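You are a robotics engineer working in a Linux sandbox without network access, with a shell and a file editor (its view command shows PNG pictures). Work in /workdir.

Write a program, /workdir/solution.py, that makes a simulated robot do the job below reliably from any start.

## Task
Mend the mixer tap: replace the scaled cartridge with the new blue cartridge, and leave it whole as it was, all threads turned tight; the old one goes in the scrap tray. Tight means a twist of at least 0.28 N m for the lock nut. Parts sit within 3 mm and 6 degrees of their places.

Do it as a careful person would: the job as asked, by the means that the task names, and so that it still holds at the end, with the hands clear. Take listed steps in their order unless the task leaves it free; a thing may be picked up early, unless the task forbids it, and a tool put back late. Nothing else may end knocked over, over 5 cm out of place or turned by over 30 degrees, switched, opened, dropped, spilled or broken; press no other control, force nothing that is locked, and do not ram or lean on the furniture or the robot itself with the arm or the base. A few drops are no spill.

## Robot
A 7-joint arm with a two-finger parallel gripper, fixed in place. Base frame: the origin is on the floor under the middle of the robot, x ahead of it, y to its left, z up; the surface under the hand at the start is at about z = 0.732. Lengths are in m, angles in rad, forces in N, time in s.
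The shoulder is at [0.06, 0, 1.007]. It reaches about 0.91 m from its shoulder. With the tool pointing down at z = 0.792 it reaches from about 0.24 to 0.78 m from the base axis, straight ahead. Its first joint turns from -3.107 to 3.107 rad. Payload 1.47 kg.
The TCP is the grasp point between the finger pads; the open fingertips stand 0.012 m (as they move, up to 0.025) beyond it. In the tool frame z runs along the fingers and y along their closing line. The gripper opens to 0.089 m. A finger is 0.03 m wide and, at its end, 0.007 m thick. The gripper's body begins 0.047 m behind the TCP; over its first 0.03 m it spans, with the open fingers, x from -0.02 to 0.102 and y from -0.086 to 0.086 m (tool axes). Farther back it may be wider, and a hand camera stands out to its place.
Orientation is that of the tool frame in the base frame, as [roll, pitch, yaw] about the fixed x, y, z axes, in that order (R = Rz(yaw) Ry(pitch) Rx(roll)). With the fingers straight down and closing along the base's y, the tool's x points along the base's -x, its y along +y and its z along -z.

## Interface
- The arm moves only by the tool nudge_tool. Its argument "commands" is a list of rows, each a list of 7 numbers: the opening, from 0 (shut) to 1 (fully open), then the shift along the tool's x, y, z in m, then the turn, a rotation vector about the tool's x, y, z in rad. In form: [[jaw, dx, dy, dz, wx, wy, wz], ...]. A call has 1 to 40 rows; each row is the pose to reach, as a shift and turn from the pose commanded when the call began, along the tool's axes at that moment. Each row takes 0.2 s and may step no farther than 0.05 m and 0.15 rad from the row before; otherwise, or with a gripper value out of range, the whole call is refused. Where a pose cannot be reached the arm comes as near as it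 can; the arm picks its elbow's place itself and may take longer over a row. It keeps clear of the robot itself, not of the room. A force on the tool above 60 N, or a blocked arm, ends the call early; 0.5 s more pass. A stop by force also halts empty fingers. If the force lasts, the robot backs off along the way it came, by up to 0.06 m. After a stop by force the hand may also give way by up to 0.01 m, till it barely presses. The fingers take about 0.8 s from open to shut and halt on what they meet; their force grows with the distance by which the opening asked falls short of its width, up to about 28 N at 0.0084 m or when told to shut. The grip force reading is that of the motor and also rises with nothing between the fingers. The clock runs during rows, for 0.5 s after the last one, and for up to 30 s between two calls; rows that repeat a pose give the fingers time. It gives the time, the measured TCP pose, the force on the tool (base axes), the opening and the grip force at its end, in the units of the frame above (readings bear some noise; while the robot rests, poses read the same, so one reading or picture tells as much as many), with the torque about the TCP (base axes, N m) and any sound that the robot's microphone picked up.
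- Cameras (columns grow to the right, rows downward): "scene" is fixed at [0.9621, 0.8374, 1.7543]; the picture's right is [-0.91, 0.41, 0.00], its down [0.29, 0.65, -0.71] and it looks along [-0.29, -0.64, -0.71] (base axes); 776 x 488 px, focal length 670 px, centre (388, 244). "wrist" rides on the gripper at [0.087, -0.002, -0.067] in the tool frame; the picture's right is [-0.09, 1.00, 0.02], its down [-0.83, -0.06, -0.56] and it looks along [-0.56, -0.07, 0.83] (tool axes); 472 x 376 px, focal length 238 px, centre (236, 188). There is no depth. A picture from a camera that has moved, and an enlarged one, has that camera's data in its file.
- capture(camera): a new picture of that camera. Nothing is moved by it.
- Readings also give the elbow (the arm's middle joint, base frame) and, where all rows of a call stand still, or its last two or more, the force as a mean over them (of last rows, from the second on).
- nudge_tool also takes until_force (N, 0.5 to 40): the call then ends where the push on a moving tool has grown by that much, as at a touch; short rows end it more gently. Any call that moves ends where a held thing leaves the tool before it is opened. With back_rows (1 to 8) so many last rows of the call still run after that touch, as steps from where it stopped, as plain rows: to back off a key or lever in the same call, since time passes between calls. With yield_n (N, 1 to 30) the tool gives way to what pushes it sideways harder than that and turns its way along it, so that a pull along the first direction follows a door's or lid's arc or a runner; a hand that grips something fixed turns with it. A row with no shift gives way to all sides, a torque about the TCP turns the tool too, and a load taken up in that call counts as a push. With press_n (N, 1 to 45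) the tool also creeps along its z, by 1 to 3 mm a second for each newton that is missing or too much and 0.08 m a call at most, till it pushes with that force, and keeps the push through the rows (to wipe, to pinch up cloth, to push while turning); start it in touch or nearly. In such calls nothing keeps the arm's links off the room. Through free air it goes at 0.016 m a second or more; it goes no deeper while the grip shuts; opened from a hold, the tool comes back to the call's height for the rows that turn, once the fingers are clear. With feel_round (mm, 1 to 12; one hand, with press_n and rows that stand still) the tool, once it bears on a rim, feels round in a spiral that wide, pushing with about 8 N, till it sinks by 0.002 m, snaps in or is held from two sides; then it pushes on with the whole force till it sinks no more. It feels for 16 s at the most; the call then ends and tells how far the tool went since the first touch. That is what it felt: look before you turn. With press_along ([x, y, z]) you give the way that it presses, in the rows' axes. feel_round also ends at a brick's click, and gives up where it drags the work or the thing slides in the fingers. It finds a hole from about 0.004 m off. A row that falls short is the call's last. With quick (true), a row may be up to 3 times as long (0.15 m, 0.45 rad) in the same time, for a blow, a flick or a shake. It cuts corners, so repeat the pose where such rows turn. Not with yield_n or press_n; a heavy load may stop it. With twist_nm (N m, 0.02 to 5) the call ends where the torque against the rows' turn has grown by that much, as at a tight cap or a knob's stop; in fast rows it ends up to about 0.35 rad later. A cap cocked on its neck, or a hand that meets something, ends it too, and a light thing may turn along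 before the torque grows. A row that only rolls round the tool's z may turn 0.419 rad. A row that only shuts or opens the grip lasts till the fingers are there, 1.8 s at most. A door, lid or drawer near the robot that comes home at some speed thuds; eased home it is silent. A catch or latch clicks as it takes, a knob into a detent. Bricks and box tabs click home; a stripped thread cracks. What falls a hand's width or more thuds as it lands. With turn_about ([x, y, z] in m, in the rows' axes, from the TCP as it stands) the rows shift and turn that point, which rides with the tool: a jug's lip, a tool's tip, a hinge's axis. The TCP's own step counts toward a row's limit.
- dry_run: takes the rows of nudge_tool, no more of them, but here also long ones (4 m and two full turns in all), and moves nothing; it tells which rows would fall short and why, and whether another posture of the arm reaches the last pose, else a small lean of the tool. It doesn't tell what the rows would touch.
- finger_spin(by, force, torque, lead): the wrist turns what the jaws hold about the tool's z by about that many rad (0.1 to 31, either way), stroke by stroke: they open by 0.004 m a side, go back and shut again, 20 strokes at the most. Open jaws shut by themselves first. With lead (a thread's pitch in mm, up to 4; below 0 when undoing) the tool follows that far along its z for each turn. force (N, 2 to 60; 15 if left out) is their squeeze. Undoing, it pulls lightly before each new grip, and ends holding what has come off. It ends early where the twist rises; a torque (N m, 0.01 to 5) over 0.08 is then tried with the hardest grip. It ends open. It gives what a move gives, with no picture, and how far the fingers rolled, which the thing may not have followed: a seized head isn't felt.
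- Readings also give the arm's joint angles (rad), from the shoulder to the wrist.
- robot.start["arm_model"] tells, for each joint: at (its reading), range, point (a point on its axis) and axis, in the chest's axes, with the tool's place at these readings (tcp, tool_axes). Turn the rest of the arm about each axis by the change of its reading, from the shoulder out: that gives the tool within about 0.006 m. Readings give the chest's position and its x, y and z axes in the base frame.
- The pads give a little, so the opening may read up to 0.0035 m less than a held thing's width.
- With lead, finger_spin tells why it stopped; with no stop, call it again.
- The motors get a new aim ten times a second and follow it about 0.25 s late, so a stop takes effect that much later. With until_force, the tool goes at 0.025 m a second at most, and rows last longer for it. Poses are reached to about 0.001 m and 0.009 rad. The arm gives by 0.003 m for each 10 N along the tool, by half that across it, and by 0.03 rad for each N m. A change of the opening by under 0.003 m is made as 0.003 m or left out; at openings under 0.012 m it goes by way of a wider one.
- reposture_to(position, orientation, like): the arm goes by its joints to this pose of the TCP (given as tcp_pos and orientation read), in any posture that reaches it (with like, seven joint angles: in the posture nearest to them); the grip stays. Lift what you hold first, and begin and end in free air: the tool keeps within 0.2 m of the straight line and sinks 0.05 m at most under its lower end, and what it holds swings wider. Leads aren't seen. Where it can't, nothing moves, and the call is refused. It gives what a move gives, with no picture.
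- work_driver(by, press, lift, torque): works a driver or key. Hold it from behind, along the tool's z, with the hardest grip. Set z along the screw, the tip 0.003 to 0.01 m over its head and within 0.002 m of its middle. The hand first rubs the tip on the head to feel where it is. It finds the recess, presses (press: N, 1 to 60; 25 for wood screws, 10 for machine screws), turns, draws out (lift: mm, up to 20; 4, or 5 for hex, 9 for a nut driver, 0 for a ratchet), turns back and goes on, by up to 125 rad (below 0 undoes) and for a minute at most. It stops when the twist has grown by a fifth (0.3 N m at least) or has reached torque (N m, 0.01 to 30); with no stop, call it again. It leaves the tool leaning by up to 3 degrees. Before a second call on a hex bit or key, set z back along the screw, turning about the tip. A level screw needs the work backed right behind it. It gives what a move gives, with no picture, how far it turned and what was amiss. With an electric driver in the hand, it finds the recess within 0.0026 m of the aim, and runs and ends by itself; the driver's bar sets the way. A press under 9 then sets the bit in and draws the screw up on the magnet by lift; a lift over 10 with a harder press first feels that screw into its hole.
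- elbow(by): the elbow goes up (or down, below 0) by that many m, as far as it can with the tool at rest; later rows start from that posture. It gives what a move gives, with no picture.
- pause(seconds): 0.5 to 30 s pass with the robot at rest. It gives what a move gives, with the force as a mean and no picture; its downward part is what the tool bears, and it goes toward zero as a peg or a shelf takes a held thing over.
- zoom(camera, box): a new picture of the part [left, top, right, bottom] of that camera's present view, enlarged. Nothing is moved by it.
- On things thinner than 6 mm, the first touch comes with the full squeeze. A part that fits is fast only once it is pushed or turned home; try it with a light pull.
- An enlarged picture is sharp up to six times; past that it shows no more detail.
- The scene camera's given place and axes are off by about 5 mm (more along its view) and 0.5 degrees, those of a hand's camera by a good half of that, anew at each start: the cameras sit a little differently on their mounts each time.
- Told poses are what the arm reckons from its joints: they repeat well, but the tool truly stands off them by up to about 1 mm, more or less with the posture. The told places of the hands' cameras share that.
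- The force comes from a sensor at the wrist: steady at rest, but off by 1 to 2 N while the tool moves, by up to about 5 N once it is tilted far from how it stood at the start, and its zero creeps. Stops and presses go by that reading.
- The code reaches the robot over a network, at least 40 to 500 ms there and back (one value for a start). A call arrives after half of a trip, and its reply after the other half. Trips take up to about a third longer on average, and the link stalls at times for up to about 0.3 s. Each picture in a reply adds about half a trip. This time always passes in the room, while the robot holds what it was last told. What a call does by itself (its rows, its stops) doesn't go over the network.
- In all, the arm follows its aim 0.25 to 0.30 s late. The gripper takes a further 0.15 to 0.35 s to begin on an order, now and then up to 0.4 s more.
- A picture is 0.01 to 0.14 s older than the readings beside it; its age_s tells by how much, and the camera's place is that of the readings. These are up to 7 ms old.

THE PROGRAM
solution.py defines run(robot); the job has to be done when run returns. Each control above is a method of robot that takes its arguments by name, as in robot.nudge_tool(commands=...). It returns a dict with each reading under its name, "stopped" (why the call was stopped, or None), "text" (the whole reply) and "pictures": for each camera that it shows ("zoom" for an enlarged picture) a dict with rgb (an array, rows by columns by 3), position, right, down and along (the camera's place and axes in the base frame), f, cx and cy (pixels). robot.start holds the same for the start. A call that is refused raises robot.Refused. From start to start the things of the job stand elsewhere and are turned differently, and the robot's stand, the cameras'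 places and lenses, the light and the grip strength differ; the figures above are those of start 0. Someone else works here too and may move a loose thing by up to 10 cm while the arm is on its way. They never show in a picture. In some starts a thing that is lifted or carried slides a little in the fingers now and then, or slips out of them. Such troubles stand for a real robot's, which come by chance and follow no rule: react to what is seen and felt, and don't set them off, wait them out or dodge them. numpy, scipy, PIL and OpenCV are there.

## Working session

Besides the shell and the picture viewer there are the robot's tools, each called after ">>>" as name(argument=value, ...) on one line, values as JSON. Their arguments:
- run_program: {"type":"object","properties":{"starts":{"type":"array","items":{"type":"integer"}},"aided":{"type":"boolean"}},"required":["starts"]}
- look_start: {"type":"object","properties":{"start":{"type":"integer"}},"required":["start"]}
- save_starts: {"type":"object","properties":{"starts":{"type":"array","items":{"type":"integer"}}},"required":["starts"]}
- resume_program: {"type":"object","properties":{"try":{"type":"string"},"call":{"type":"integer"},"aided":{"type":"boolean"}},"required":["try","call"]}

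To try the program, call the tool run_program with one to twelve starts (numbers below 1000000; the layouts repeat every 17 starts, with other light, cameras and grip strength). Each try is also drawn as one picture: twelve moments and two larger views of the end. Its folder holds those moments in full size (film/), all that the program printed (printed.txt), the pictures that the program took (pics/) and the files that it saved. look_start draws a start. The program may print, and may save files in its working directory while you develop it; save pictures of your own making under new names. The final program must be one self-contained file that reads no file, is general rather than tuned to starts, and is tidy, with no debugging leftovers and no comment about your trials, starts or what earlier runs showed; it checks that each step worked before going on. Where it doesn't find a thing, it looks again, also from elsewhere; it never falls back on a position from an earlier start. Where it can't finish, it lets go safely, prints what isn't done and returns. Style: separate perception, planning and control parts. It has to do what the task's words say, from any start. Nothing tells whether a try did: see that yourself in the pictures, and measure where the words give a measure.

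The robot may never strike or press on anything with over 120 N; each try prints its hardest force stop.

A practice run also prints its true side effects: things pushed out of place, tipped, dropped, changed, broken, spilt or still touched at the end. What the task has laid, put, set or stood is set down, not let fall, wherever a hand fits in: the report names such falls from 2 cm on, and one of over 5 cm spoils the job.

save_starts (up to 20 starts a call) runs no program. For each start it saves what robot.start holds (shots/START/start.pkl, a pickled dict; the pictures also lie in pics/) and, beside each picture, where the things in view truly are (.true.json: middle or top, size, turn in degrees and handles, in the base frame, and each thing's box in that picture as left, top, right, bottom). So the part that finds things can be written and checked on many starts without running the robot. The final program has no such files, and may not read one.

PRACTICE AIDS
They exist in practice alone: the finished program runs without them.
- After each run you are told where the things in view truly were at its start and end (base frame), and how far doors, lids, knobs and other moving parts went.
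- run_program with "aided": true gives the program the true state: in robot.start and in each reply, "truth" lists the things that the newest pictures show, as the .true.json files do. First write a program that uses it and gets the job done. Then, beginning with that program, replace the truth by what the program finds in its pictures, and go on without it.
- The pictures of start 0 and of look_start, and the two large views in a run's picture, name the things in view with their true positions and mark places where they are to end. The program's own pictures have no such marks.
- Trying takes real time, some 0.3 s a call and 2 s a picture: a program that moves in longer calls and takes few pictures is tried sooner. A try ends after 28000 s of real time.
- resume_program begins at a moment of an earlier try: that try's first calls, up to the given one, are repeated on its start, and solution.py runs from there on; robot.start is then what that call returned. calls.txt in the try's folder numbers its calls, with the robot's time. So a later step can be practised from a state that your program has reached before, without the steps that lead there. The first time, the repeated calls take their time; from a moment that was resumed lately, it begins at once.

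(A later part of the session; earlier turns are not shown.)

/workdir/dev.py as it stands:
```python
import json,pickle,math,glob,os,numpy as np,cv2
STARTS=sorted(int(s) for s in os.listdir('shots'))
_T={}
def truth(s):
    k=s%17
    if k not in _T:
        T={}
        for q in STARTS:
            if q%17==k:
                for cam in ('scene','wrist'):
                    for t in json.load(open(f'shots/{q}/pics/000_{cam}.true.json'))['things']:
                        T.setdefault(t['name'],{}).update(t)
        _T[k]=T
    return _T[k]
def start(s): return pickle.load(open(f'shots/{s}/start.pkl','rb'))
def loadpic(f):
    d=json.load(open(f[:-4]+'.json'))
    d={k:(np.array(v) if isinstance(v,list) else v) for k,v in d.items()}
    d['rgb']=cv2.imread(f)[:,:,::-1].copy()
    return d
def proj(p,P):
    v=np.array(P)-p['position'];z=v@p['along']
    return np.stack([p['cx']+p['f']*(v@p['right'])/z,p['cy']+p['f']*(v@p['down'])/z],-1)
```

```bash
cd /workdir && cat src/b_fit.py src/b_find.py src/c_plan.py
```

```text
class Edges:
    """How far each pixel of a view lies from the nearest edge of each direction."""
    DIRECTIONS = 12

    def __init__(self, view):
        self.view = view
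        smooth = blur(view.rgb, 1.0)
        gain = 20 / np.sqrt(blur(view.rgb.max(-1), 4.0) + 10)
        du, dv = (cv2.Sobel(smooth, -1, *order) for order in ((1, 0), (0, 1)))
        strongest = np.argmax(du ** 2 + dv ** 2, -1)[..., None]
        du, dv = (np.take_along_axis(d, strongest, -1)[..., 0] * gain for d in (du, dv))
        edge = cv2.Canny(np.int16(du), np.int16(dv), 25, 50, L2gradient=True) > 0
        direction = np.arctan2(du, -dv) * self.DIRECTIONS / math.pi
        self.distance = np.vstack([
            cv2.distanceTransform(np.uint8(~edge | (abs(wrap(direction - k, self.DIRECTIONS)) > 1.1)),
                                  cv2.DIST_L2, 5) for k in range(self.DIRECTIONS)])

    def agreement(self, points, tangents, tolerance):
        """From 0 to 1 for each point: does an edge run along it, within tolerance (m)?"""
        view = self.view
        local, along = (points - view.position) @ view.axes, tangents @ view.axes
        depth = np.maximum(local[..., 2:], 0.01)
        flat = local[..., :2] / depth
        pixels = view.centre + view.f * flat
        run = along[..., :2] - flat * along[..., 2:]
        layer = np.rint(np.arctan2(run[..., 1], run[..., 0]) * self.DIRECTIONS / math.pi)
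        inside = view.holds(pixels)
        pixels[..., 1] += len(view.rgb) * (layer % self.DIRECTIONS)
        reach = 1.0 + (tolerance * view.f / depth[..., 0]) ** 2
        return inside / (1 + sample(self.distance, pixels) ** 2 / reach) ** 2


def circle(r, h, count, lobe=0.0):
    """Points and tangents of a level ring, with twelve lobes of a relative depth."""
    angle = (np.arange(count) + 0.5) * math.tau / count
    ring = r * (1 + lobe * np.cos(12 * angle)) * np.exp(1j * angle)
    run = 1j * ring - 12 * r * lobe * np.sin(12 * angle) * np.exp(1j * angle)
    return np.c_[ring.real, ring.imag, np.full(count, h)], np.c_[run.real, run.imag, np.zeros(count)]


def line(start, run, count):
    """Points and tangents of a straight edge."""
    return start + (np.arange(count)[:, None] + 0.5) / max(count, 1) * run, np.tile(run, (count, 1))


class Shape:
    """One or more turned parts on a common axis, each given as (profile, height of its foot)."""
    SPACING, CELL, LOBE_DEPTH = 1.5, 0.1, 0.024

    def __init__(self, stack, scale):
        self.size = scale / 1000
        self.profiles = [np.add(profile, [0, foot / self.size, 0, 0]) for profile, foot in stack]
        section = np.zeros((1750, 300), np.uint8)
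        for profile in self.profiles:
            cv2.fillPoly(section, [np.int32(np.rint(profile[:, :2] / self.CELL + [0, 10]))], 1)
        self.section = cv2.erode(section, np.ones((5, 5), np.uint8))

    def contours(self, profile, eye):
        """The creases and silhouettes of one profile that face a place, in mm."""
        sides = np.roll(profile[:, :2], -1, 0) - profile[:, :2]
        normals = unit(np.c_[sides[:, 1], -sides[:, 0]])
        eye_r, eye_angle = math.hypot(*eye[:2]) + 1e-6, math.atan2(eye[1], eye[0])
        for k, (r, h, is_edge, has_lobes) in enumerate(profile):
            if r == 0:
                continue
            count = max(24, int(math.tau * r / self.SPACING))
            points, tangents = circle(r, h, count, has_lobes * self.LOBE_DEPTH)
            to_eye = np.c_[unit(points[:, :2]) @ eye[:2] - r, np.full(count, eye[2] - h)]
            before, after = to_eye @ normals[k - 1] > 0, to_eye @ normals[k] > 0
            shown = before | after if is_edge else before != after
            yield points[shown], tangents[shown]
            if normals[k, 0] < 0.5:
                continue
            graze = (r - normals[k, 1] * (eye[2] - h) / normals[k, 0]) / eye_r
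            count = int(sides[k, 1] * eye_r / math.hypot(eye_r, eye[2] - h) / self.SPACING)
            for side in (-1, 1) if abs(graze) < 1 else ():
                out = heading(eye_angle + side * math.acos(graze))
                yield line(r * out + h * UP, sides[k, 0] * out + sides[k, 1] * UP, count)

    def outline(self, eye):
        """Points and tangents of the edges that show from a place, all in the shape's frame."""
        eye = eye / self.size
        pieces = [piece for profile in self.profiles for piece in self.contours(profile, eye)]
        points, tangents = (np.vstack(column) for column in zip(*pieces))
        rays = points[:, None] + np.geomspace(0.6, 100, 70)[:, None] * unit(eye - points)[:, None]
        cells = np.stack([np.hypot(rays[..., 0], rays[..., 1]), rays[..., 2]], -1) / self.CELL
        shown = ~sample(self.section, cells + [0, 10]).any(1)
        return points[shown] * self.size, tangents[shown]


class Plate:
    """The long edges of the tap's base plate."""

    def __init__(self, scale):
        sides = [line(scale * np.array([-0.055, y, PLATE_TOP]), [0.11 * scale, 0, 0], 50)
                 for y in (-0.0625, 0.0625)]
        self.edges = [np.vstack(column) for column in zip(*sides)]

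    def outline(self, _eye):
        return self.edges


def moved_poses(pose, pivot, twists):
    """Positions and axes after shifts and turns (rows of six, base axes) about a pivot."""
    swings = turn(twists[:, 3:])
    return pivot + twists[:, :3] + swings @ (pose.position - pivot), swings @ pose.axes


def agreement(edges, shape, pose, positions, axes, tolerance, most=400):
    """How well the shape's outline lies on edges, for poses near the given one."""
    total = 0
    for seen in edges:
        points, tangents = shape.outline(pose.inverse().apply(seen.view.position))
        stride = 1 + len(points) // most
        flip = axes.transpose(0, 2, 1)
        total += seen.agreement(points[::stride] @ flip + positions[:, None],
                                tangents[::stride] @ flip, tolerance).mean(1)
    return total / len(edges)


def fit_pose(edges, shape, guess, freedoms, pivot=None):
    """The best pose round a guess, and its agreement.

    Each freedom is a shift and a turn (base axes) of the size that the guess may be off by.
    A cloud of trial poses is drawn together again and again on the best of them.
    """
    pivot = guess.position if pivot is None else pivot
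    freedoms, random = np.array(freedoms, float), np.random.default_rng(0)
    middle, spread, pose = np.zeros(len(freedoms)), np.eye(len(freedoms)), guess
    for count in [250 * len(freedoms)] * 3 + [60 * len(freedoms)] * 9:
        trials = random.multivariate_normal(middle, spread, count)
        twists = trials @ freedoms
        tolerance = 0.25 * np.linalg.norm(twists.std(0) * [1, 1, 1, 0.02, 0.02, 0.002])
        scores = agreement(edges, shape, pose, *moved_poses(guess, pivot, twists), tolerance,
                           120 if tolerance > 3e-4 else 400)
        best = trials[np.argsort(-scores)[:count // 10]]
        middle, spread = best.mean(0), 0.9 * np.cov(best.T) + 0.15 * spread
        pose = Pose(*(a[0] for a in moved_poses(guess, pivot, middle[None] @ freedoms)))
    return pose, agreement(edges, shape, pose, pose.position[None], pose.axes[None], 3e-4)[0]


def shifts(*vectors):
    return [np.r_[vector, 0, 0, 0] for vector in vectors]


def turns(*vectors):
    return [np.r_[0, 0, 0, vector] for vector in vectors]


def likely_places(edges, shape, guess, reach, count):
    """The poses that agree best with a picture among those shifted level from a guess."""
    steps = np.arange(-reach, reach, 0.0022)
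    offsets = np.stack(np.meshgrid(steps, steps, 0.0), -1).reshape(-1, 3)
    scores = agreement([edges], shape, guess, guess.position + offsets, guess.axes[None], 0.0013, 90)
    highest = ndimage.maximum_filter(scores.reshape(len(steps), -1), 9).ravel()
    peaks = np.argsort(-scores * (scores >= highest))[:count]
    return [(guess.shifted(offsets[k]), scores[k]) for k in peaks]


def attitudes():
    """Ways in which a part may have come to rest: upright, upside down, tipped, on its side."""
    tilts = [(0.0, 1), (math.pi, 1), (0.5, 6), (math.pi - 0.5, 6), (math.pi / 2, 16)]
    return [turn(tilt * heading(math.tau * k / count)) for tilt, count in tilts for k in range(count)]


class Finder:
    """Finds the tap and its parts in hand pictures, by their outlines and colours."""

    def __init__(self, bench):
        self.bench = bench
        self.shapes = {part: Shape([(part.profile, 0.0)], bench.scale) for part in bench.parts}

    def with_handle(self, view, pose):
        """The lever's pose turned as its dots tell, or None if they don't show."""
        hub = pose.apply(self.bench.lever.height * UP)
        dots = find_dots(view, hub, 0.005, self.bench.scale)
        if dots is None:
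            return None
        rays = view.on_level(dots, hub[2]) - view.position
        red, blue = rays * ((hub - view.position) @ pose.axes[:, 2] / (rays @ pose.axes[:, 2:]))
        across = (red - blue) @ pose.axes
        return pose * Pose.upright(np.zeros(3), math.atan2(across[1], across[0]) + math.pi / 2)

    def fit(self, edges, part, guess, freedoms):
        """A part's pose round a guess, and how well it agrees with the pictures."""
        bench, view = self.bench, edges[0].view
        if part is bench.nut:
            freedoms = freedoms + turns(0.2 * guess.axes[:, 2])
        pose, score = fit_pose(edges, self.shapes[part], guess, freedoms, part.middle(guess))
        if part is bench.lever:
            turned = (self.with_handle(seen.view, pose) for seen in edges)
            return next(((found, score) for found in turned if found is not None), (pose, 0.0))
        if part.profile is CARTRIDGE_PROFILE:
            body = pose.apply(np.linspace(0.05, 0.55, 12)[:, None] * part.height * UP)
            spots = view.project(body[:, None] + 0.011 * np.vstack([np.eye(3), -np.eye(3)]))
            if (blue_mask(sample(view.rgb, spots)).mean() > 0.2) != (part is bench.new):
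                return pose, 0.0
        return pose, score

    def convincing(self, pose, score):
        """The tap hides some of a part that sits on it."""
        return score > (0.3 if self.bench.on_tap(pose) else 0.36)

    def in_hand(self, view, part, guess):
        """The pose in the tool's frame of a part between the fingers, or None."""
        edges, tool = [Edges(view)], Pose(*view.tool)
        x, y, z = tool.axes.T
        best = (None, 0.0)
        for slid, tipped in ((0, 0), (0.006, 0), (0.003, 0.25), (0.003, -0.25), (0.014, 0)):
            start = tool * guess
            start = Pose(*(a[0] for a in moved_poses(start, part.middle(start),
                                                     np.r_[slid * z, tipped * y][None])))
            freedoms = shifts(0.0025 * x, 0.001 * y, 0.0025 * z) + turns(0.07 * y, 0.015 * x)
            best = max(best, self.fit(edges, part, start, freedoms), key=lambda found: found[1])
            if best[1] > 0.52:
                break
        return tool.inverse() * best[0] if best[1] > 0.3 else None

    def resting(self, view, part):
        """The pose of a part that should lie within millimetres of where it was, or None."""
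        guess, freedoms = part.pose, shifts(*0.002 * LEVEL)
        if view.depth(guess.position) < 0.2:
            freedoms += shifts(0.001 * unit(view.position - guess.position)) + turns(*0.015 * LEVEL)
        pose, score = self.fit([Edges(view)], part, guess, freedoms)
        return pose if self.convincing(pose, score) else None

    def candidates(self, view, part, centre, reach):
        """Rough poses at which a part may lie within reach of a point, the likeliest first."""
        bench, edges, shape = self.bench, Edges(view), self.shapes[part]
        ground = at_height(centre, bench.tap.position[2] - BOARD_THICKNESS / 2)
        guesses = [Pose.upright(at_height(centre, bench.level(top)[2]))
                   for top in (PLATE_TOP, SPOUT_TOP, RIM + 0.01)]
        for axes in attitudes():
            rise = abs(axes[2, 2]) * part.height / 2 + math.hypot(*axes[:2, 2]) * part.radius
            guesses.append(Pose(ground + rise * UP - axes[:, 2] * part.height / 2, axes))
        rough = [found for guess in guesses for found in likely_places(edges, shape, guess, reach, 3)]
        rough = sorted(rough, key=lambda found: -found[1] - 0.08 * (found[0].tilt < 0.1))
        rough = self.distinct(view, part, rough, 3)[:15]
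        if apart(centre, bench.tap.position) < reach:
            rough += [(Pose.upright(bench.tap.position + foot * UP), 0.0)
                      for foot in (part.seat + 0.004, part.entry - 0.007)]
        fits = [self.fit([edges], part, pose, shifts(*0.0015 * LEVEL) + turns(*0.12 * np.eye(3))
                         + shifts(0.008 * unit(view.position - pose.position))) for pose, _ in rough]
        fits = sorted((found for found in fits if found[1] > 0.25), key=lambda found: -found[1])
        return [pose for pose, _ in self.distinct(view, part, fits, 1)]

    @staticmethod
    def distinct(view, part, finds, most):
        """Thin out (pose, score) finds to so many for each place in the picture."""
        kept, rays = [], np.zeros((0, 3))
        for pose, score in finds:
            ray = unit(part.middle(pose) - view.position)
            if (np.linalg.norm(rays - ray, axis=1) < 0.05).sum() < most:
                kept.append((pose, score))
                rays = np.vstack([rays, ray])
        return kept

    def any_way_up(self, views, part, guess):
        """A part's pose from pictures taken from two sides, or None if it isn't there."""
        edges, middle = [Edges(view) for view in views], part.middle(guess)
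        freedoms = shifts(*0.003 * LEVEL, 0.007 * UP) + turns(*0.12 * guess.axes.T[:2])
        best = self.fit(edges, part, guess, freedoms)
        middle = part.middle(best[0]) if best[1] > 0.25 else middle
        for axes in attitudes() if best[1] < 0.5 else [best[0].axes, best[0].axes * [1, -1, -1]]:
            start = Pose(middle - axes[:, 2] * part.height / 2, axes)
            freedoms = shifts(*0.002 * LEVEL, 0.005 * UP) + turns(*0.12 * axes.T[:2])
            best = max(best, self.fit(edges, part, start, freedoms), key=lambda found: found[1])
        return best[0] if self.convincing(*best) else None

    def tap(self, view, reach):
        """The tap's pose within reach of where it was, or None."""
        bench, edges = self.bench, Edges(view)
        stack = [(BODY_PROFILE, 0.0)] + [(part.profile, part.seat) for part in bench.stack()]
        shape = Shape(stack, bench.scale)
        freedoms = shifts(*0.0012 * LEVEL) + turns(0.2 * UP) * (bench.stack()[:1] == [bench.nut])
        axis, score = max((fit_pose([edges], shape, guess, freedoms)
                           for guess, _ in likely_places(edges, shape, bench.tap, reach, 2)),
                          key=lambda found: found[1])
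        if score < 0.3:
            return None
        pose = Pose(axis.position, bench.tap.axes)
        freedoms = shifts(0.001 * pose.axes[:, 1]) + turns(0.04 * UP)
        plate, score = max((fit_pose([edges], Plate(bench.scale),
                                     Pose.upright(pose.position, pose.yaw + angle), freedoms)
                            for angle in (0, -0.1, 0.1, -0.2, 0.2)), key=lambda found: found[1])
        return Pose(pose.position, plate.axes) if score > 0.25 else pose


# ----------------------------------------------------------------------------
# Planning
# ----------------------------------------------------------------------------

WRIST_REACH = 0.618     # from the shoulder, with the elbow still well over the leaflet
FINGER_GAP = 0.018      # the opening beyond a part's width, coming and going


def hand_points(opening):
    """Points on the outside of the fingers, the gripper's body and the camera (tool frame)."""
    fingers = [[x, side * (opening / 2 + out), z] for x in (-0.015, 0, 0.015) for side in (-1, 1)
               for out, z in ((0, 0.024), (0.007, 0.024), (0.014, 0.008), (0.02, -0.012),
                              (0.036, -0.03), (0.042, -0.047))]
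    camera = [[x, y, -0.047] for x in (0.045, 0.075, 0.104) for y in (-0.03, 0, 0.03)]
    body = [at_height(0.05 * heading(angle), z)
            for angle in np.radians(np.arange(0, 360, 45)) for z in (-0.077, -0.16)]
    return np.array(fingers + camera + body)


def wrist_distance(tcp, along):
    """Distance from the shoulder to the wrist, for a tool that points along a direction."""
    flange = tcp - 0.247 * along - SHOULDER
    axial = np.sum(flange * along, -1, keepdims=True)
    return np.hypot(axial[..., 0], np.linalg.norm(flange - axial * along, axis=-1) - 0.076)


def within_reach(tcp, axes):
    """The point itself, or the nearest one towards the shoulder that the arm reaches."""
    while wrist_distance(tcp, axes[:, 2]) > WRIST_REACH + 0.022 and radius(tcp) > 0.3:
        tcp = tcp - 0.002 * heading(azimuth(tcp))
    return tcp


def holding_pose(in_hand, foot, yaw):
    """The tool's pose, near a yaw, that stands a part so held upright at foot."""
    axes = tool_axes(yaw)
    axis = axes @ in_hand.axes[:, 2]
    swing = np.cross(axis, UP)
    axes = turn(swing / np.sinc(math.acos(np.clip(axis[2], -0.999, 1)) / math.pi)) @ axes
    return Pose(foot - axes @ in_hand.position, axes)


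class Planner:
    """Chooses spots and tool poses that keep the hand clear of all else."""

    def __init__(self, bench):
        self.bench, ground, tap = bench, bench.ground, bench.tap
        known = (ground.near_line(tap.apply([-0.02, 0, 0]), tap.apply([0.06, 0, 0]), 0.10)
                 | ground.near_line(bench.tray, bench.tray, TRAY_RADIUS + 0.015)
                 | ground.near_line(bench.new.pose.position, bench.new.pose.position, 0.05))
        self.from_unknown = ground.distance_from(~ground.bare & ~known)
        self.from_step = np.abs(ground.distance_from(ground.on_board > 0))

    def obstacles(self, part):
        """All but a part, as upright blocks: (top's middle, yaw, half sizes, rounding)."""
        bench, tap, scale = self.bench, self.bench.tap, self.bench.scale
        yield bench.level(RIM), 0.0, (0, 0), 0.026 * scale
        for ahead, top, half in ((0.061, SPOUT_TOP, (0.061, 0.014)), (0.022, PLATE_TOP, (0.08, 0.0625))):
            yield tap.apply(scale * np.array([ahead, 0, top])), tap.yaw, scale * np.array(half), 0.0
        yield bench.tray + (TRAY_HEIGHT - TRAY_FLOOR) * UP, 0.0, (0, 0), TRAY_RADIUS
        if part is not bench.old:
            yield bench.tray + bench.old.height * UP, 0.0, (0, 0), bench.old.radius
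        for other in bench.others(part):
            foot, head = other.pose.position, other.pose.apply(other.height * UP)
            top = max(foot[2], head[2]) + other.radius * math.sin(other.pose.tilt)
            yield (at_height((foot + head) / 2, top), math.atan2(*(head - foot)[1::-1]),
                   (apart(foot, head) / 2, 0), other.radius)
            if other is bench.lever:
                half = HANDLE_LENGTH * scale / 2
                yield at_height(other.pose.apply([half, 0, 0]), top), other.pose.yaw, (half, 0.01), 0.0

    def clearance(self, points, part):
        """How far each point lies from everything but a part."""
        room = self.bench.ground.read(self.from_unknown, points)
        room = room + 0.3 * (points[..., 2] - self.bench.tap.position[2])
        for top, yaw, half, rounding in self.obstacles(part):
            local = (points - top) @ turn(yaw * UP)
            beside = np.linalg.norm(np.maximum(np.abs(local[..., :2]) - half, 0), axis=-1)
            room = np.minimum(room, np.maximum(beside - rounding, local[..., 2]))
        return room

    def parking_spot(self, part, in_hand):
        """A free and level spot for a held part, and the tool's yaw there."""
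        bench, ground = self.bench, self.bench.ground
        cells = ground.cells[::3, ::3].reshape(-1, 2)
        spots = np.c_[cells, np.full(len(cells), ground.board_z - BOARD_THICKNESS)]
        distance = np.linalg.norm(spots - bench.tap.position, axis=1)
        keep = (distance < 0.48) & (np.linalg.norm(cells - SHOULDER[:2], axis=1) > 0.42)
        keep &= self.clearance(spots, part) > part.radius
        spots, distance = spots[keep], distance[keep]
        foot = circle(1.1 * part.radius, 0.0, 8)[0]
        if part is bench.lever:
            handle = np.sign(in_hand.axes[0, 0]) * HANDLE_LENGTH * bench.scale
            foot = np.vstack([foot] + [[k * handle / 4, y, 0] for k in (2, 3, 4) for y in (-0.01, 0.01)])
        tool = holding_pose(in_hand, np.zeros(3), 0.0)
        hand = np.vstack([foot, tool.apply(hand_points(2 * part.radius + FINGER_GAP + 0.006))])
        comfort = 0.012 * ground.read(ground.on_board, spots) - 0.05 * distance
        outward = np.arctan2(*(spots - SHOULDER).T[1::-1])
        best_score, best = -np.inf, None
        for offset in np.radians(np.arange(-135, 136, 22.5)) if len(spots) else ():
            swing = turn((outward + offset)[:, None] * UP).transpose(0, 2, 1)
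            room = np.minimum(self.clearance(spots[:, None] + hand @ swing, part).min(1),
                              3 * ground.read(self.from_step, spots[:, None] + foot @ swing).min(1) - 0.02)
            reach = wrist_distance(spots + tool.position @ swing, tool.axes[:, 2] @ swing)
            score = np.minimum(room, 0.035) + comfort - 0.001 * abs(offset)
            score[(room < 0.005) | (reach > WRIST_REACH - 0.01)] = -np.inf
            if score.max() > best_score:
                best_score, best = score.max(), (spots[score.argmax()], offset)
        if best is None:
            raise Failure(f"there is no free spot for the {part.name}")
        spot, offset = best
        return at_height(spot, ground.support(spot)), azimuth(spot) + offset

    def grip_point(self, part, pose, axes):
        """Where the TCP goes to grip a part with the tool so turned."""
        along, axis = axes[:, 2], pose.axes[:, 2]
        askew = np.linalg.norm(np.cross(along, axis))
        tips = pose.apply((part.grip_height + 0.013 * askew + 0.008) * UP) + 0.008 * along
        if self.bench.on_tap(pose):
            tips[2] = max(tips[2], self.bench.level(RIM)[2] + 0.003)
        return tips - finger_length(part.grip_width) * along

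    def approach(self, part, pose, shunned=()):
        """The tool's yaw and lean for gripping a part at a pose, away from shunned yaws."""
        outward, axis = azimuth(pose.position), pose.axes[:, 2]
        if part is self.bench.lever:
            yaws = pose.yaw + np.array([0, math.pi])
        elif math.sin(pose.tilt) > 0.2:
            yaws = math.atan2(axis[1], axis[0]) + np.array([0, math.pi])
        else:
            yaws = outward + np.radians(np.arange(-135, 136, 15))
        hand = hand_points(2 * part.radius + FINGER_GAP)
        best_score, best = -np.inf, None
        for yaw in (facing(pose.position, yaw) for yaw in yaws if abs(wrap(yaw - outward)) < 2.8):
            for lean in np.radians(np.arange(-25, 41, 5)):
                axes = tool_axes(yaw, lean)
                tcp = self.grip_point(part, pose, axes)
                points = Pose(tcp, axes).apply(hand)
                room = self.clearance(points, part).min()
                score = (min(room, 0.02) + 3 * min(room, 0.004) - 0.002 * abs(yaw - outward)
                         - 0.02 * abs(lean) - 0.03 * np.linalg.norm(axes[:, 2] + axis)
                         - 0.01 * sum(abs(wrap(yaw - old, math.pi)) < 0.4 for old in shunned)
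                         - 0.012 * (part is self.bench.lever and math.cos(yaw - pose.yaw) < 0))
                if wrist_distance(tcp, axes[:, 2]) < WRIST_REACH and score > best_score:
                    best_score, best = score, (yaw, lean)
        if best is None:
            raise Failure(f"the place of the {part.name} is out of reach")
        return best
```

```bash
cd /workdir && cat src/b_map.py src/x_dev.py lg.py lib.py; ls runs | tail -5; ls runs/030_start0 | head -20
```

```text
def lever_dots(hub, yaw, gap):
    across = heading(yaw - math.pi / 2) * gap / 2
    return np.array([hub + across, hub - across])


def calibrate(sightings, guess, hub_z=None):
    """Fit hub (3), handle yaw, dot gap and the hand camera's mount error (6) to the dots seen."""
    def residuals(x):
        terms = [x[5:8] / 0.004, x[8:] / 0.006, [] if hub_z is None else [(x[2] - hub_z) / 5e-5]]
        for view, pixels in sightings:
            miss = view.correct(x[5:]).project(lever_dots(x[:3], x[3], x[4])) - pixels
            terms.append(miss.ravel() * view.depth(x[:3]) / view.f / 2e-4)
        return np.concatenate(terms)

    return optimize.least_squares(residuals, guess, x_scale=0.001, loss="soft_l1").x


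def red_mask(rgb):
    red, green, blue = np.moveaxis(np.asarray(rgb, np.float32), -1, 0)
    return (red > 1.6 * green + 10) & (green - blue < 0.33 * (red - blue))


def blue_mask(rgb):
    red, green, blue = np.moveaxis(np.asarray(rgb, np.float32), -1, 0)
    return (blue > 1.7 * red + 12) & (blue > 1.15 * green + 5)


def coloured_things(view, mask, z, least_area):
    """Middles, at height z, of the patches of a mask; the largest comes first."""
    labels, count = ndimage.label(ndimage.binary_opening(mask))
    found = []
    for index in range(1, count + 1):
        rows, cols = np.nonzero(labels == index)
        if len(rows) < 12:
            continue
        outline = view.on_level(cv2.convexHull(np.c_[cols, rows].astype(np.float32))[:, 0], z)
        moments = cv2.moments((1000 * outline[:, :2]).astype(np.float32))
        if least_area < moments["m00"] * 1e-6 < 12 * least_area:
            middle = np.array([moments["m10"], moments["m01"]]) / moments["m00"] / 1000
            found.append((moments["m00"], at_height(middle, z)))
    return [middle for _, middle in sorted(found, key=lambda item: -item[0])]


def ground_masks(view, board):
    """Which pixels have the colour of the board, and which that of the table round it."""
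    rgb = blur(view.rgb, 1.0)
    chroma, brightness = log_chroma(rgb), rgb.mean(-1)
    pixels = np.moveaxis(np.indices(brightness.shape)[::-1], 0, -1)
    local = np.abs(board.inverse().apply(view.on_level(pixels, board.position[2])))
    beyond = np.maximum(local[..., 0] - 0.28, local[..., 1] - 0.14)
    warmth = chroma[..., 1] - chroma[..., 0]
    on_board = (beyond < -0.03) & (brightness > 60) & (chroma[..., 0] > 0)
    on_table = (beyond > 0.03) & (beyond < 0.2) & (brightness > 60) & (warmth > 0.25)
    masks = []
    for region, spread in ((on_board, (0.14, 0.13)), (on_table, (0.17, 0.24))):
        if region.sum() < 200:
            masks.append(np.zeros(brightness.shape, bool))
            continue
        typical = np.median(chroma[region], 0)
        masks.append((np.linalg.norm((chroma - typical) / spread, axis=-1) < 1)
                     & (brightness > 0.45 * np.median(brightness[region])))
    green, wood = masks
    greenness = np.median(chroma[green][:, 0]) if green.any() else 0
    warmness = np.median(warmth[wood]) if wood.any() else 0
    return green & (chroma[..., 0] > 0.4 * greenness), wood & (warmth > 0.55 * warmness)


class TableMap:
    """A grid that tells where bare board and bare table were seen."""
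    CELL, HALF = 0.004, 150

    def __init__(self, views, board):
        self.board_z = board.position[2]
        self.corner = board.position[:2] - self.CELL * self.HALF
        steps = self.CELL * np.arange(2 * self.HALF + 1)
        self.cells = self.corner + np.stack(np.meshgrid(steps, steps), -1)
        layers = np.zeros((2,) + self.cells.shape[:2], bool)
        for view in views:
            for layer, mask, drop in zip(layers, ground_masks(view, board), (0, BOARD_THICKNESS)):
                level = np.full(layer.shape + (1,), self.board_z - drop)
                pixels = view.project(np.concatenate([self.cells, level], -1))
                layer |= view.holds(pixels) & (sample(mask.astype(np.float32), pixels) > 0.5)
        self.board = largest_patch(ndimage.binary_opening(layers[0], iterations=2))
        self.table = ndimage.binary_opening(layers[1] & ~self.board, iterations=2)
        self.bare = largest_patch(ndimage.binary_closing(self.board | self.table, iterations=2))
        self.on_board = np.zeros(self.board.shape, np.uint8)
        if self.board.any():
            box = cv2.boxPoints(cv2.minAreaRect(np.argwhere(self.board)[:, ::-1].copy()))
            cv2.fillConvexPoly(self.on_board, np.int32(np.round(box)), 1)

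    def read(self, layer, points):
        return sample(layer.astype(np.float32), (points[..., :2] - self.corner) / self.CELL)

    def support(self, point):
        """The height of the ground at a point."""
        return self.board_z - BOARD_THICKNESS * float(self.read(self.on_board, point) < 0.5)

    def distance_from(self, mask):
        """Signed distance from the cells of a mask."""
        return self.CELL * (ndimage.distance_transform_edt(~mask)
                            - ndimage.distance_transform_edt(mask))

    def near_line(self, start, end, reach):
        along = end[:2] - start[:2]
        share = np.clip((self.cells - start[:2]) @ along / (along @ along + 1e-12), 0, 1)
        return np.linalg.norm(self.cells - start[:2] - share[..., None] * along, axis=-1) < reach


def largest_patch(mask):
    labels, count = ndimage.label(mask)
    return labels == 1 + np.argmax(np.bincount(labels.ravel())[1:]) if count else mask



import pickle, traceback, sys, copy
np.set_printoptions(precision=4,suppress=True,linewidth=200)
NAMES={'lever':'tap lever','dome':'cover dome','nut':'lock nut','old cartridge':'scaled cartridge','new cartridge':'blue cartridge'}
class Spy:
    def __init__(s,robot):
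        s.r=robot; s.start=robot.start; s.Refused=robot.Refused; s.truth={}; s.log=open('log.txt','w'); s.n=0; s.rec=[]; s.states=[]; s.job=None
    def __getattr__(s,name):
        def call(**kw):
            rep=getattr(s.r,name)(**kw); s.n+=1
            for t in rep.get('truth') or []: s.truth.setdefault(t['name'],{}).update(t,n=s.n)
            f=sys._getframe(1); st=[]
            while f and f.f_code.co_name!='<module>':
                if f.f_code.co_name not in('run','follow','move','go','w'): st.append(f.f_code.co_name)
                f=f.f_back
            skip=('t','tcp_pos','orientation','contact_force','wrist_torque','grip_width','gripper_force','joint angles','elbow','chest position','chest axes',"joints allow a turn about the tool's z of",'truth','mean force','stops so far')
            ex=' | '.join(l[:110] for l in rep['text'].split('\n') if l.split(':')[0] not in skip) if name not in('capture','zoom') else ''
            print(s.n,name[:5],'<'.join(st[:4]),'t',rep.get('t'),'p',rep.get('tcp_pos'),'F',rep.get('contact_force'),'T',rep.get('wrist_torque'),'w',rep.get('grip_width'),'e',(rep.get('elbow') or [0,0,0])[2],ex,file=s.log,flush=True)
            return rep
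        return call
    def note(s,*a): print('#',s.n,*[x if isinstance(x,str) else np.round(x,4) for x in a],file=s.log,flush=True)
def plain(x):
    if isinstance(x,View): return ('View',dict(x.__dict__,rgb=cv2.imencode('.png',x.rgb)[1]))
    if isinstance(x,Pose): return ('Pose',x.position.copy(),x.axes.copy())
    if isinstance(x,Part): return ('Part',x.name)
    if isinstance(x,list): return [plain(y) for y in x]
    return x
def bench_state(b): return dict(tap=plain(b.tap),scale=b.scale,tray=b.tray,parts=[(plain(p.pose),p.seated,p.astray,p.turned) for p in b.parts])
def instrument(spy):
    def hook(cls,name,after,before=None):
        f=getattr(cls,name)
        def w(self,*a,**k):
            b=before(self,*a) if before else None
            r=f(self,*a,**k); after(self,r,b,*a); return r
        setattr(cls,name,w)
    sc=[]
    global fit_pose
    fp=fit_pose
    def fit_pose(*a,**k):
        r=fp(*a,**k); sc.append(r[1]); return r
    def show(p): return 'None' if p is None else '%.1f %.1f %.1f tilt %.1f yaw %.1f'%(*p.position*1000,math.degrees(p.tilt),math.degrees(p.yaw))
    for name in('in_hand','resting','candidates','any_way_up','tap'):
        def after(self,r,b,*a,name=name):
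            spy.rec.append(dict(n=spy.n,fn=name,args=[plain(x) for x in a],res=plain(r),bench=b))
            part=next((x for x in a if isinstance(x,Part)),None); t=spy.truth.get(NAMES[part.name]) if part else None; ex=''
            if t and t['n']==spy.n and name!='in_hand': ex='TRUE %s tilt %s'%(t['centre'],t['tilt'])
            spy.note(name,part.name if part else '',' ; '.join(map(show,r[:3])) if isinstance(r,list) else show(r),'sc',' '.join('%d'%(x*100) for x in (sorted(sc)[::-1][:4] if name!='tap' else (max(sc[:2]),max(sc[2:]+[0])))),ex); sc.clear()
        hook(Finder,name,after,lambda self,*a:bench_state(self.bench))
    hook(Fitter,'feel_top',lambda s,r,b,part,*a:spy.note('TOP',part.name,r*1000))
    hook(Fitter,'enter',lambda s,r,b,*a:spy.note('CONTACT',s.hand.held.name,(s.hand.held_pose.position-s.bench.seat(s.hand.held).position)*1000,math.degrees(s.hand.held_pose.tilt)))
    hook(Fitter,'tighten_nut',lambda s,r,b:spy.note('TWIST',s.arm.torque[2]))
    hook(Planner,'approach',lambda s,r,b,part,pose,*a:spy.note('approach',part.name,np.degrees([r[0]-azimuth(pose.position),r[1]]).round()))
    def mis(s,*a):
        e=sys.exc_info()[1]; spy.note('MISHAP',str(e)); print(spy.n,'mishap:',e,s.hand.held.name if s.hand.held else '')
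    def state(s,*a):
        spy.states.append(dict(n=spy.n,bench=bench_state(s.bench),held=plain(s.hand.held),in_hand=plain(s.hand.in_hand),arm={k:copy.deepcopy(v) for k,v in s.arm.__dict__.items() if k not in('robot','reply')},mount=s.scout.eyes.mount_error,mount0=(s.scout.eyes.mount_position,s.scout.eyes.mount_axes),step=spy.step)); spy.note('STATE',spy.step)
    hook(Fitter,'back_out',lambda s,*a:state(s),mis)
    def nxt(s,*a): spy.step+=1; state(s)
    spy.step=-1
    hook(Fitter,'transfer',lambda *a:0,nxt)
def finish(spy,job):
    f=job.fitter
    pickle.dump(dict(rec=spy.rec,states=spy.states,ground=job.scout.bench and job.scout.bench.ground.__dict__,plan=f and (f.planner.from_unknown,f.planner.from_step),pics=spy.start['pictures']),open('rec.pkl','wb'))
def run(robot):
    spy=Spy(robot); instrument(spy); job=Job(spy)
    try: job.run()
    except Exception: print(traceback.format_exc()[-700:])
    finally: finish(spy,job)
import sys,re
d,a,b=sys.argv[1],int(sys.argv[2]),int(sys.argv[3]); thr=float(sys.argv[4]) if len(sys.argv)>4 else 0
for l in open(f'runs/{d}/log.txt'):
    n=int(l.split()[1] if l[0]=='#' else l.split()[0])
    if not a<=n<=b: continue
    if l[0]=='#':
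        if not thr: print(l.strip())
        continue
    m=re.match(r'(\d+) (\w+) (\S+) t (\S+) p (.*) F (.*) T (.*) w (\S+) e (\S+) ?(.*)',l)
    if m[5]=='None': continue
    p,F,T=eval(m[5]),eval(m[6]),eval(m[7])
    if max(map(abs,F))<thr and 'heard' not in l and 'reach' not in m[10]: continue
    print(n,'<'.join(m[3].split('<')[:2]),*[f'{x*1000:.1f}' for x in p],'F',*[round(x) for x in F],'Tz',T[2],'w',round(float(m[8])*1000,1),m[10].replace('the force on the tool changed by as much as was asked','force')[:40] if 'mean force' not in m[10][:12] else '')
import os,pickle
from dev import *
_D=os.path.dirname(os.path.abspath(__file__))
for _f in open(_D+'/src/order.txt').read().split():
    exec(compile(open(f'{_D}/src/{_f}').read(),_f,'exec'))
np.set_printoptions(precision=4,suppress=True,linewidth=200)
def mkview(d):
    v=View.__new__(View); v.__dict__.update(d)
    if v.rgb.ndim<3: v.rgb=cv2.imdecode(v.rgb,1)
    return v
def tile(ims,cols,out='pics/a.png'):
    h=max(i.shape[0] for i in ims);w=max(i.shape[1] for i in ims)
    ims=[np.pad(i,((0,h-i.shape[0]),(0,w-i.shape[1]),(0,0))) for i in ims]
    ims+=[ims[0]*0]*(-len(ims)%cols)
    cv2.imwrite(out,np.vstack([np.hstack(ims[i:i+cols]) for i in range(0,len(ims),cols)])[:,:,::-1])
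def recs(d):
    R=pickle.load(open(f'{_D}/runs/{d}/rec.pkl','rb'))
    for r in R['rec']: r['view']=mkview(r['view']); r['guess']=Pose(*r['guess']); r['run']=d
    return R['rec']
def label(im,t):
    im=np.ascontiguousarray(im).copy(); cv2.putText(im,t,(3,14),0,.45,(255,0,255),1,cv2.LINE_AA); return im
def half(im,k=.6): return cv2.resize(im,None,fx=k,fy=k,interpolation=cv2.INTER_AREA)
def draw(v,sh,pose,k=1,im=None,col=(255,0,255)):
    p,t=sh.outline(pose.inverse().apply(v.position))
    if im is None: im=cv2.resize(v.rgb,None,fx=k,fy=k,interpolation=cv2.INTER_AREA if k<1 else cv2.INTER_CUBIC)
    for q in (v.project(pose.apply(p))+.5)*k-.5: cv2.circle(im,tuple(np.int32(np.round(np.clip(q,-999,9999)*16))),8,col,-1,cv2.LINE_AA,4)
    return im
027_start210
028_start210
029_start210
030_start0
030_start207
calls.txt
film
film.png
log.txt
pics
printed.txt
rec.pkl
solution.py
```

```bash
cd /workdir && python3 lg.py 030_start0 215 275
```

```text
# 215 in_hand old cartridge 0.2 -0.7 74.2 tilt 179.3 yaw 0.1 sc 49 49 49 49
216 rise<look_down_on 647.5 91.9 1069.2 F 0 0 -1 Tz -0.03 w 25.0 
217 sweep<look_down_on 625.5 -89.8 1069.7 F 0 0 -1 Tz -0.02 w 25.0 
# 218 approach old cartridge [0. 0.]
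219 sweep<travel 600.2 -81.4 958.9 F 0 0 0 Tz -0.01 w 25.0 
# 220 in_hand old cartridge -0.1 -0.7 74.3 tilt 179.4 yaw 0.1 sc 47 47 47 47
221 bring<set_down 600.2 -81.3 958.4 F 0 0 -1 Tz -0.02 w 25.0 
222 close_in<bring 600.2 -81.3 835.6 F 0 0 -1 Tz -0.01 w 25.0 
223 close_in<bring 599.7 -82.3 830.6 F 0 0 -1 Tz -0.01 w 25.0 
# 224 in_hand old cartridge 0.1 -0.7 74.3 tilt 179.2 yaw 0.1 sc 52
225 feel<set_down 600.2 -82.2 819.3 F -1 0 0 Tz -0.01 w 25.0 stopped in row 9: force; the commanded p
226 set_opening<release 600.2 -82.2 819.3 F 0 0 0 Tz -0.01 w 54.7 
227 set_down<scrap 600.1 -83.0 881.6 F 0 0 0 Tz -0.01 w 54.7 
# 228 resting old cartridge 599.7 -82.5 745.0 tilt 0.5 yaw -8.6 sc 67 TRUE [0.6, -0.082, 0.788] tilt 0
229 rise<look_down_on 600.3 -83.2 1070.3 F -1 0 0 Tz -0.01 w 54.7 
230 sweep<look_down_on 639.3 -88.5 1069.3 F -1 0 0 Tz -0.02 w 54.7 
# 232 resting old cartridge 599.7 -82.5 745.0 tilt 0.5 yaw -8.6 sc 62 TRUE [0.6, -0.082, 0.788] tilt 0
# 232 STATE 4
# 232 approach new cartridge [45.  0.]
233 sweep<travel 642.6 291.5 911.1 F 0 0 0 Tz -0.02 w 54.7 
234 set_opening<reach_for 642.2 291.9 910.9 F -1 0 0 Tz -0.01 w 42.9 
# 235 resting new cartridge 641.7 291.0 784.4 tilt 179.7 yaw -119.9 sc 50 TRUE [0.642, 0.292, 0.785] tilt 0
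236 close_in<reach_for 641.4 291.9 811.0 F 0 0 0 Tz -0.01 w 42.9 
237 close_in<reach_for 642.5 290.5 804.9 F -1 0 0 Tz -0.02 w 42.9 
# 238 resting new cartridge 641.9 290.7 783.4 tilt 179.3 yaw -119.9 sc 46 TRUE [0.642, 0.292, 0.785] tilt 0
239 feel<reach_for 641.8 290.8 780.9 F 0 0 0 Tz -0.01 w 42.9 stopped in row 8: force; the commanded p
# 240 resting new cartridge 641.7 291.4 783.3 tilt 177.5 yaw -120.0 sc 38 TRUE [0.641, 0.292, 0.785] tilt 0
# 240 MISHAP the fingers did not get round the new cartridge
241 back_out<transfer 641.8 290.7 790.8 F -1 0 0 Tz -0.01 w 42.9 
242 rise<back_out 641.7 289.7 910.1 F -1 0 0 Tz -0.02 w 42.9 
# 242 STATE 4
# 242 approach new cartridge [-75.   0.]
243 sweep<travel 640.9 289.4 910.4 F -1 0 0 Tz -0.01 w 42.9 
244 set_opening<reach_for 640.9 289.3 910.2 F -1 0 0 Tz -0.01 w 42.9 
# 245 resting new cartridge 641.2 293.0 783.3 tilt 177.5 yaw -120.0 sc 37 TRUE [0.642, 0.292, 0.785] tilt 0
246 close_in<reach_for 641.8 290.9 809.2 F 0 0 0 Tz -0.02 w 42.9 
247 close_in<reach_for 639.9 290.4 803.9 F -1 0 0 Tz -0.01 w 42.9 
# 248 resting new cartridge 642.2 291.5 782.4 tilt 179.5 yaw -120.0 sc 46 TRUE [0.642, 0.292, 0.785] tilt 0
249 feel<reach_for 642.1 290.9 781.2 F -1 0 0 Tz -0.01 w 42.9 stopped in row 8: force; the commanded p
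# 250 resting new cartridge 641.7 291.8 782.1 tilt 179.1 yaw -120.0 sc 40 TRUE [0.642, 0.292, 0.785] tilt 0
# 250 MISHAP the fingers did not get round the new cartridge
251 back_out<transfer 642.8 290.6 791.2 F 0 0 0 Tz -0.01 w 42.9 
252 rise<back_out 642.3 291.1 910.1 F 0 0 0 Tz 0.0 w 42.9 
# 252 STATE 4
# 252 approach new cartridge [75.  0.]
253 sweep<travel 642.5 291.6 909.9 F 0 0 0 Tz -0.02 w 42.9 
254 set_opening<reach_for 642.4 291.5 910.1 F 0 0 0 Tz -0.02 w 42.9 
# 255 resting new cartridge 641.8 291.1 782.1 tilt 179.1 yaw -120.0 sc 48 TRUE [0.642, 0.292, 0.785] tilt 0
256 close_in<reach_for 642.8 291.0 808.4 F 0 0 0 Tz -0.01 w 42.9 
257 close_in<reach_for 642.4 290.6 802.2 F -1 0 0 Tz -0.01 w 42.9 
# 258 resting new cartridge 642.5 289.3 781.4 tilt 179.8 yaw -120.0 sc 44 TRUE [0.642, 0.292, 0.785] tilt 0
259 feel<reach_for 642.1 289.9 780.7 F 0 0 0 Tz -0.01 w 42.9 stopped in row 8: force; the commanded p
# 260 resting new cartridge 642.0 291.0 781.8 tilt 179.1 yaw -120.0 sc 39 TRUE [0.642, 0.292, 0.785] tilt 0
# 260 MISHAP the fingers did not get round the new cartridge
261 back_out<transfer 642.0 289.9 791.2 F -1 0 0 Tz -0.01 w 42.9 
262 rise<back_out 642.3 289.9 910.2 F 0 0 0 Tz -0.02 w 42.9 
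# 262 STATE 4
# 262 approach new cartridge [0. 0.]
263 sweep<travel 641.6 292.1 909.5 F 0 0 0 Tz -0.01 w 42.9 
264 set_opening<reach_for 641.8 291.9 909.6 F 0 0 0 Tz -0.01 w 42.9 
# 265 resting new cartridge 641.3 290.7 781.8 tilt 179.1 yaw -120.0 sc 50 TRUE [0.642, 0.292, 0.785] tilt 0
266 close_in<reach_for 641.6 291.1 808.5 F 0 0 0 Tz -0.02 w 42.9 
267 close_in<reach_for 640.3 291.6 801.8 F 0 0 0 Tz -0.01 w 42.9 
# 268 resting new cartridge 642.2 291.2 782.6 tilt 179.4 yaw -120.0 sc 47 TRUE [0.642, 0.292, 0.785] tilt 0
269 feel<reach_for 641.7 291.6 781.0 F 0 0 0 Tz -0.01 w 42.9 stopped in row 8: force; the commanded p
# 270 resting new cartridge 641.1 291.0 781.4 tilt 178.6 yaw -119.9 sc 40 TRUE [0.642, 0.292, 0.785] tilt 0
# 270 MISHAP the fingers did not get round the new cartridge
271 back_out<transfer 641.8 291.7 790.9 F -1 0 0 Tz -0.02 w 42.9 
272 rise<back_out 641.3 291.6 910.4 F -1 0 0 Tz -0.02 w 42.9 
# 272 STATE 4
# 272 approach new cartridge [-30.   0.]
273 sweep<travel 641.9 291.3 909.0 F -1 0 0 Tz -0.01 w 42.9 
274 set_opening<reach_for 642.2 291.1 909.9 F -1 0 0 Tz -0.02 w 42.9 
# 275 resting new cartridge 641.0 291.1 781.4 tilt 178.6 yaw -119.9 sc 50 TRUE [0.642, 0.292, 0.785] tilt 0
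```

```bash
cd /workdir && grep '^#' runs/030_start0/log.txt | head -60 | cut -c1-190; cat runs/030_start0/printed.txt | tail -30
```

```text
# 30 tap  646.3 91.4 742.2 tilt 0.0 yaw 105.3 sc 54 56 
# 36 candidates new cartridge 643.2 292.2 790.0 tilt 173.3 yaw 0.7 sc 79 55 54 52 TRUE [0.641, 0.292, 0.785] tilt 0
# 40 any_way_up new cartridge 642.4 291.1 784.4 tilt 179.7 yaw -119.9 sc 50 49 48 48 TRUE [0.641, 0.292, 0.785] tilt 0
# 40 STATE 0
# 42 tap  646.3 91.8 742.2 tilt 0.0 yaw 105.3 sc 55 57 
# 50 in_hand lever -0.5 -0.3 27.6 tilt 179.8 yaw 0.1 sc 68 
# 58 in_hand lever -0.4 -0.2 27.5 tilt 179.8 yaw 0.0 sc 69 
# 60 in_hand lever -0.9 -0.2 27.5 tilt 177.2 yaw 1.4 sc 64 
# 64 in_hand lever -0.8 -0.2 27.2 tilt 177.1 yaw 1.4 sc 68 
# 68 resting lever 552.1 358.0 741.8 tilt 0.6 yaw 12.1 sc 73 TRUE [0.586, 0.366, 0.755] tilt 0
# 68 STATE 1
# 71 tap  646.5 91.5 742.2 tilt 0.0 yaw 105.4 sc 49 59 
# 79 in_hand dome 0.7 -0.3 26.1 tilt 179.8 yaw -0.2 sc 66 
# 88 in_hand dome 0.4 -0.2 26.4 tilt 179.7 yaw -0.2 sc 70 
# 90 in_hand dome 0.6 -0.2 26.2 tilt 179.9 yaw -0.2 sc 68 
# 94 in_hand dome 0.7 -0.2 26.0 tilt 179.8 yaw -0.2 sc 74 
# 98 resting dome 719.7 -62.1 742.0 tilt 0.3 yaw -5.2 sc 77 TRUE [0.719, -0.061, 0.753] tilt 0
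# 98 STATE 2
# 101 tap  646.8 91.5 742.2 tilt 0.0 yaw 105.6 sc 50 56 
# 140 in_hand nut 0.7 -0.4 29.7 tilt 179.0 yaw -149.2 sc 56 
# 149 in_hand nut 0.2 -0.4 30.0 tilt 179.3 yaw -149.8 sc 76 
# 153 in_hand nut 0.6 -0.4 29.7 tilt 179.1 yaw -149.2 sc 68 
# 157 in_hand nut 0.5 -0.3 29.6 tilt 179.4 yaw -149.0 sc 71 
# 161 resting nut 731.7 10.0 742.5 tilt 0.4 yaw 83.8 sc 78 TRUE [0.731, 0.012, 0.752] tilt 0
# 161 STATE 3
# 165 tap  646.9 91.8 742.2 tilt 0.0 yaw 105.5 sc 51 60 
# 171 in_hand old cartridge 0.6 -0.9 74.3 tilt 178.7 yaw 0.1 sc 36 36 36 33 
# 175 in_hand old cartridge 1.1 -0.9 74.1 tilt 178.5 yaw 0.1 sc 39 39 26 23 
# 176 in_hand old cartridge 1.0 -0.8 74.2 tilt 178.5 yaw 0.1 sc 38 38 38 38 
# 180 in_hand old cartridge 0.7 -0.6 74.3 tilt 178.8 yaw 0.1 sc 40 40 33 25 
# 181 in_hand old cartridge 0.8 -0.8 74.3 tilt 178.6 yaw 0.1 sc 40 40 40 32 
# 185 in_hand old cartridge 1.0 -0.9 74.4 tilt 178.5 yaw 0.1 sc 38 37 33 32 
# 186 in_hand old cartridge 0.9 -0.8 74.3 tilt 178.6 yaw 0.1 sc 39 39 39 36 
# 190 in_hand old cartridge 0.6 -0.7 74.2 tilt 178.9 yaw 0.1 sc 41 41 41 41 
# 191 in_hand old cartridge 0.6 -0.7 74.2 tilt 178.8 yaw 0.1 sc 41 41 41 40 
# 195 in_hand old cartridge 0.9 -0.5 74.3 tilt 178.7 yaw 0.1 sc 41 41 41 30 
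# 196 in_hand old cartridge 0.9 -0.5 74.3 tilt 178.6 yaw 0.1 sc 41 41 41 34 
# 200 in_hand old cartridge -3.8 -1.0 72.9 tilt 176.4 yaw 0.1 sc 40 40 39 39 
# 201 in_hand old cartridge 0.6 -0.7 74.2 tilt 178.9 yaw 0.1 sc 40 40 40 40 
# 205 in_hand old cartridge -1.0 -0.8 74.2 tilt 179.3 yaw 0.1 sc 42 42 42 41 
# 206 in_hand old cartridge 1.0 -0.7 74.1 tilt 178.7 yaw 0.1 sc 43 43 43 42 
# 215 in_hand old cartridge 0.2 -0.7 74.2 tilt 179.3 yaw 0.1 sc 49 49 49 49 
# 218 approach old cartridge [0. 0.]
# 220 in_hand old cartridge -0.1 -0.7 74.3 tilt 179.4 yaw 0.1 sc 47 47 47 47 
# 224 in_hand old cartridge 0.1 -0.7 74.3 tilt 179.2 yaw 0.1 sc 52 
# 228 resting old cartridge 599.7 -82.5 745.0 tilt 0.5 yaw -8.6 sc 67 TRUE [0.6, -0.082, 0.788] tilt 0
# 232 resting old cartridge 599.7 -82.5 745.0 tilt 0.5 yaw -8.6 sc 62 TRUE [0.6, -0.082, 0.788] tilt 0
# 232 STATE 4
# 232 approach new cartridge [45.  0.]
# 235 resting new cartridge 641.7 291.0 784.4 tilt 179.7 yaw -119.9 sc 50 TRUE [0.642, 0.292, 0.785] tilt 0
# 238 resting new cartridge 641.9 290.7 783.4 tilt 179.3 yaw -119.9 sc 46 TRUE [0.642, 0.292, 0.785] tilt 0
# 240 resting new cartridge 641.7 291.4 783.3 tilt 177.5 yaw -120.0 sc 38 TRUE [0.641, 0.292, 0.785] tilt 0
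# 240 MISHAP the fingers did not get round the new cartridge
# 242 STATE 4
# 242 approach new cartridge [-75.   0.]
# 245 resting new cartridge 641.2 293.0 783.3 tilt 177.5 yaw -120.0 sc 37 TRUE [0.642, 0.292, 0.785] tilt 0
# 248 resting new cartridge 642.2 291.5 782.4 tilt 179.5 yaw -120.0 sc 46 TRUE [0.642, 0.292, 0.785] tilt 0
# 250 resting new cartridge 641.7 291.8 782.1 tilt 179.1 yaw -120.0 sc 40 TRUE [0.642, 0.292, 0.785] tilt 0
# 250 MISHAP the fingers did not get round the new cartridge
# 252 STATE 4
240 mishap: the fingers did not get round the new cartridge 
250 mishap: the fingers did not get round the new cartridge 
260 mishap: the fingers did not get round the new cartridge 
270 mishap: the fingers did not get round the new cartridge 
280 mishap: the fingers did not get round the new cartridge 
290 mishap: the fingers did not get round the new cartridge 
300 mishap: the fingers did not get round the new cartridge 
Stopped: the fingers did not get round the new cartridge. Not done: insert the new cartridge; screw the lock nut tight; push on the dome; push on the lever.
```

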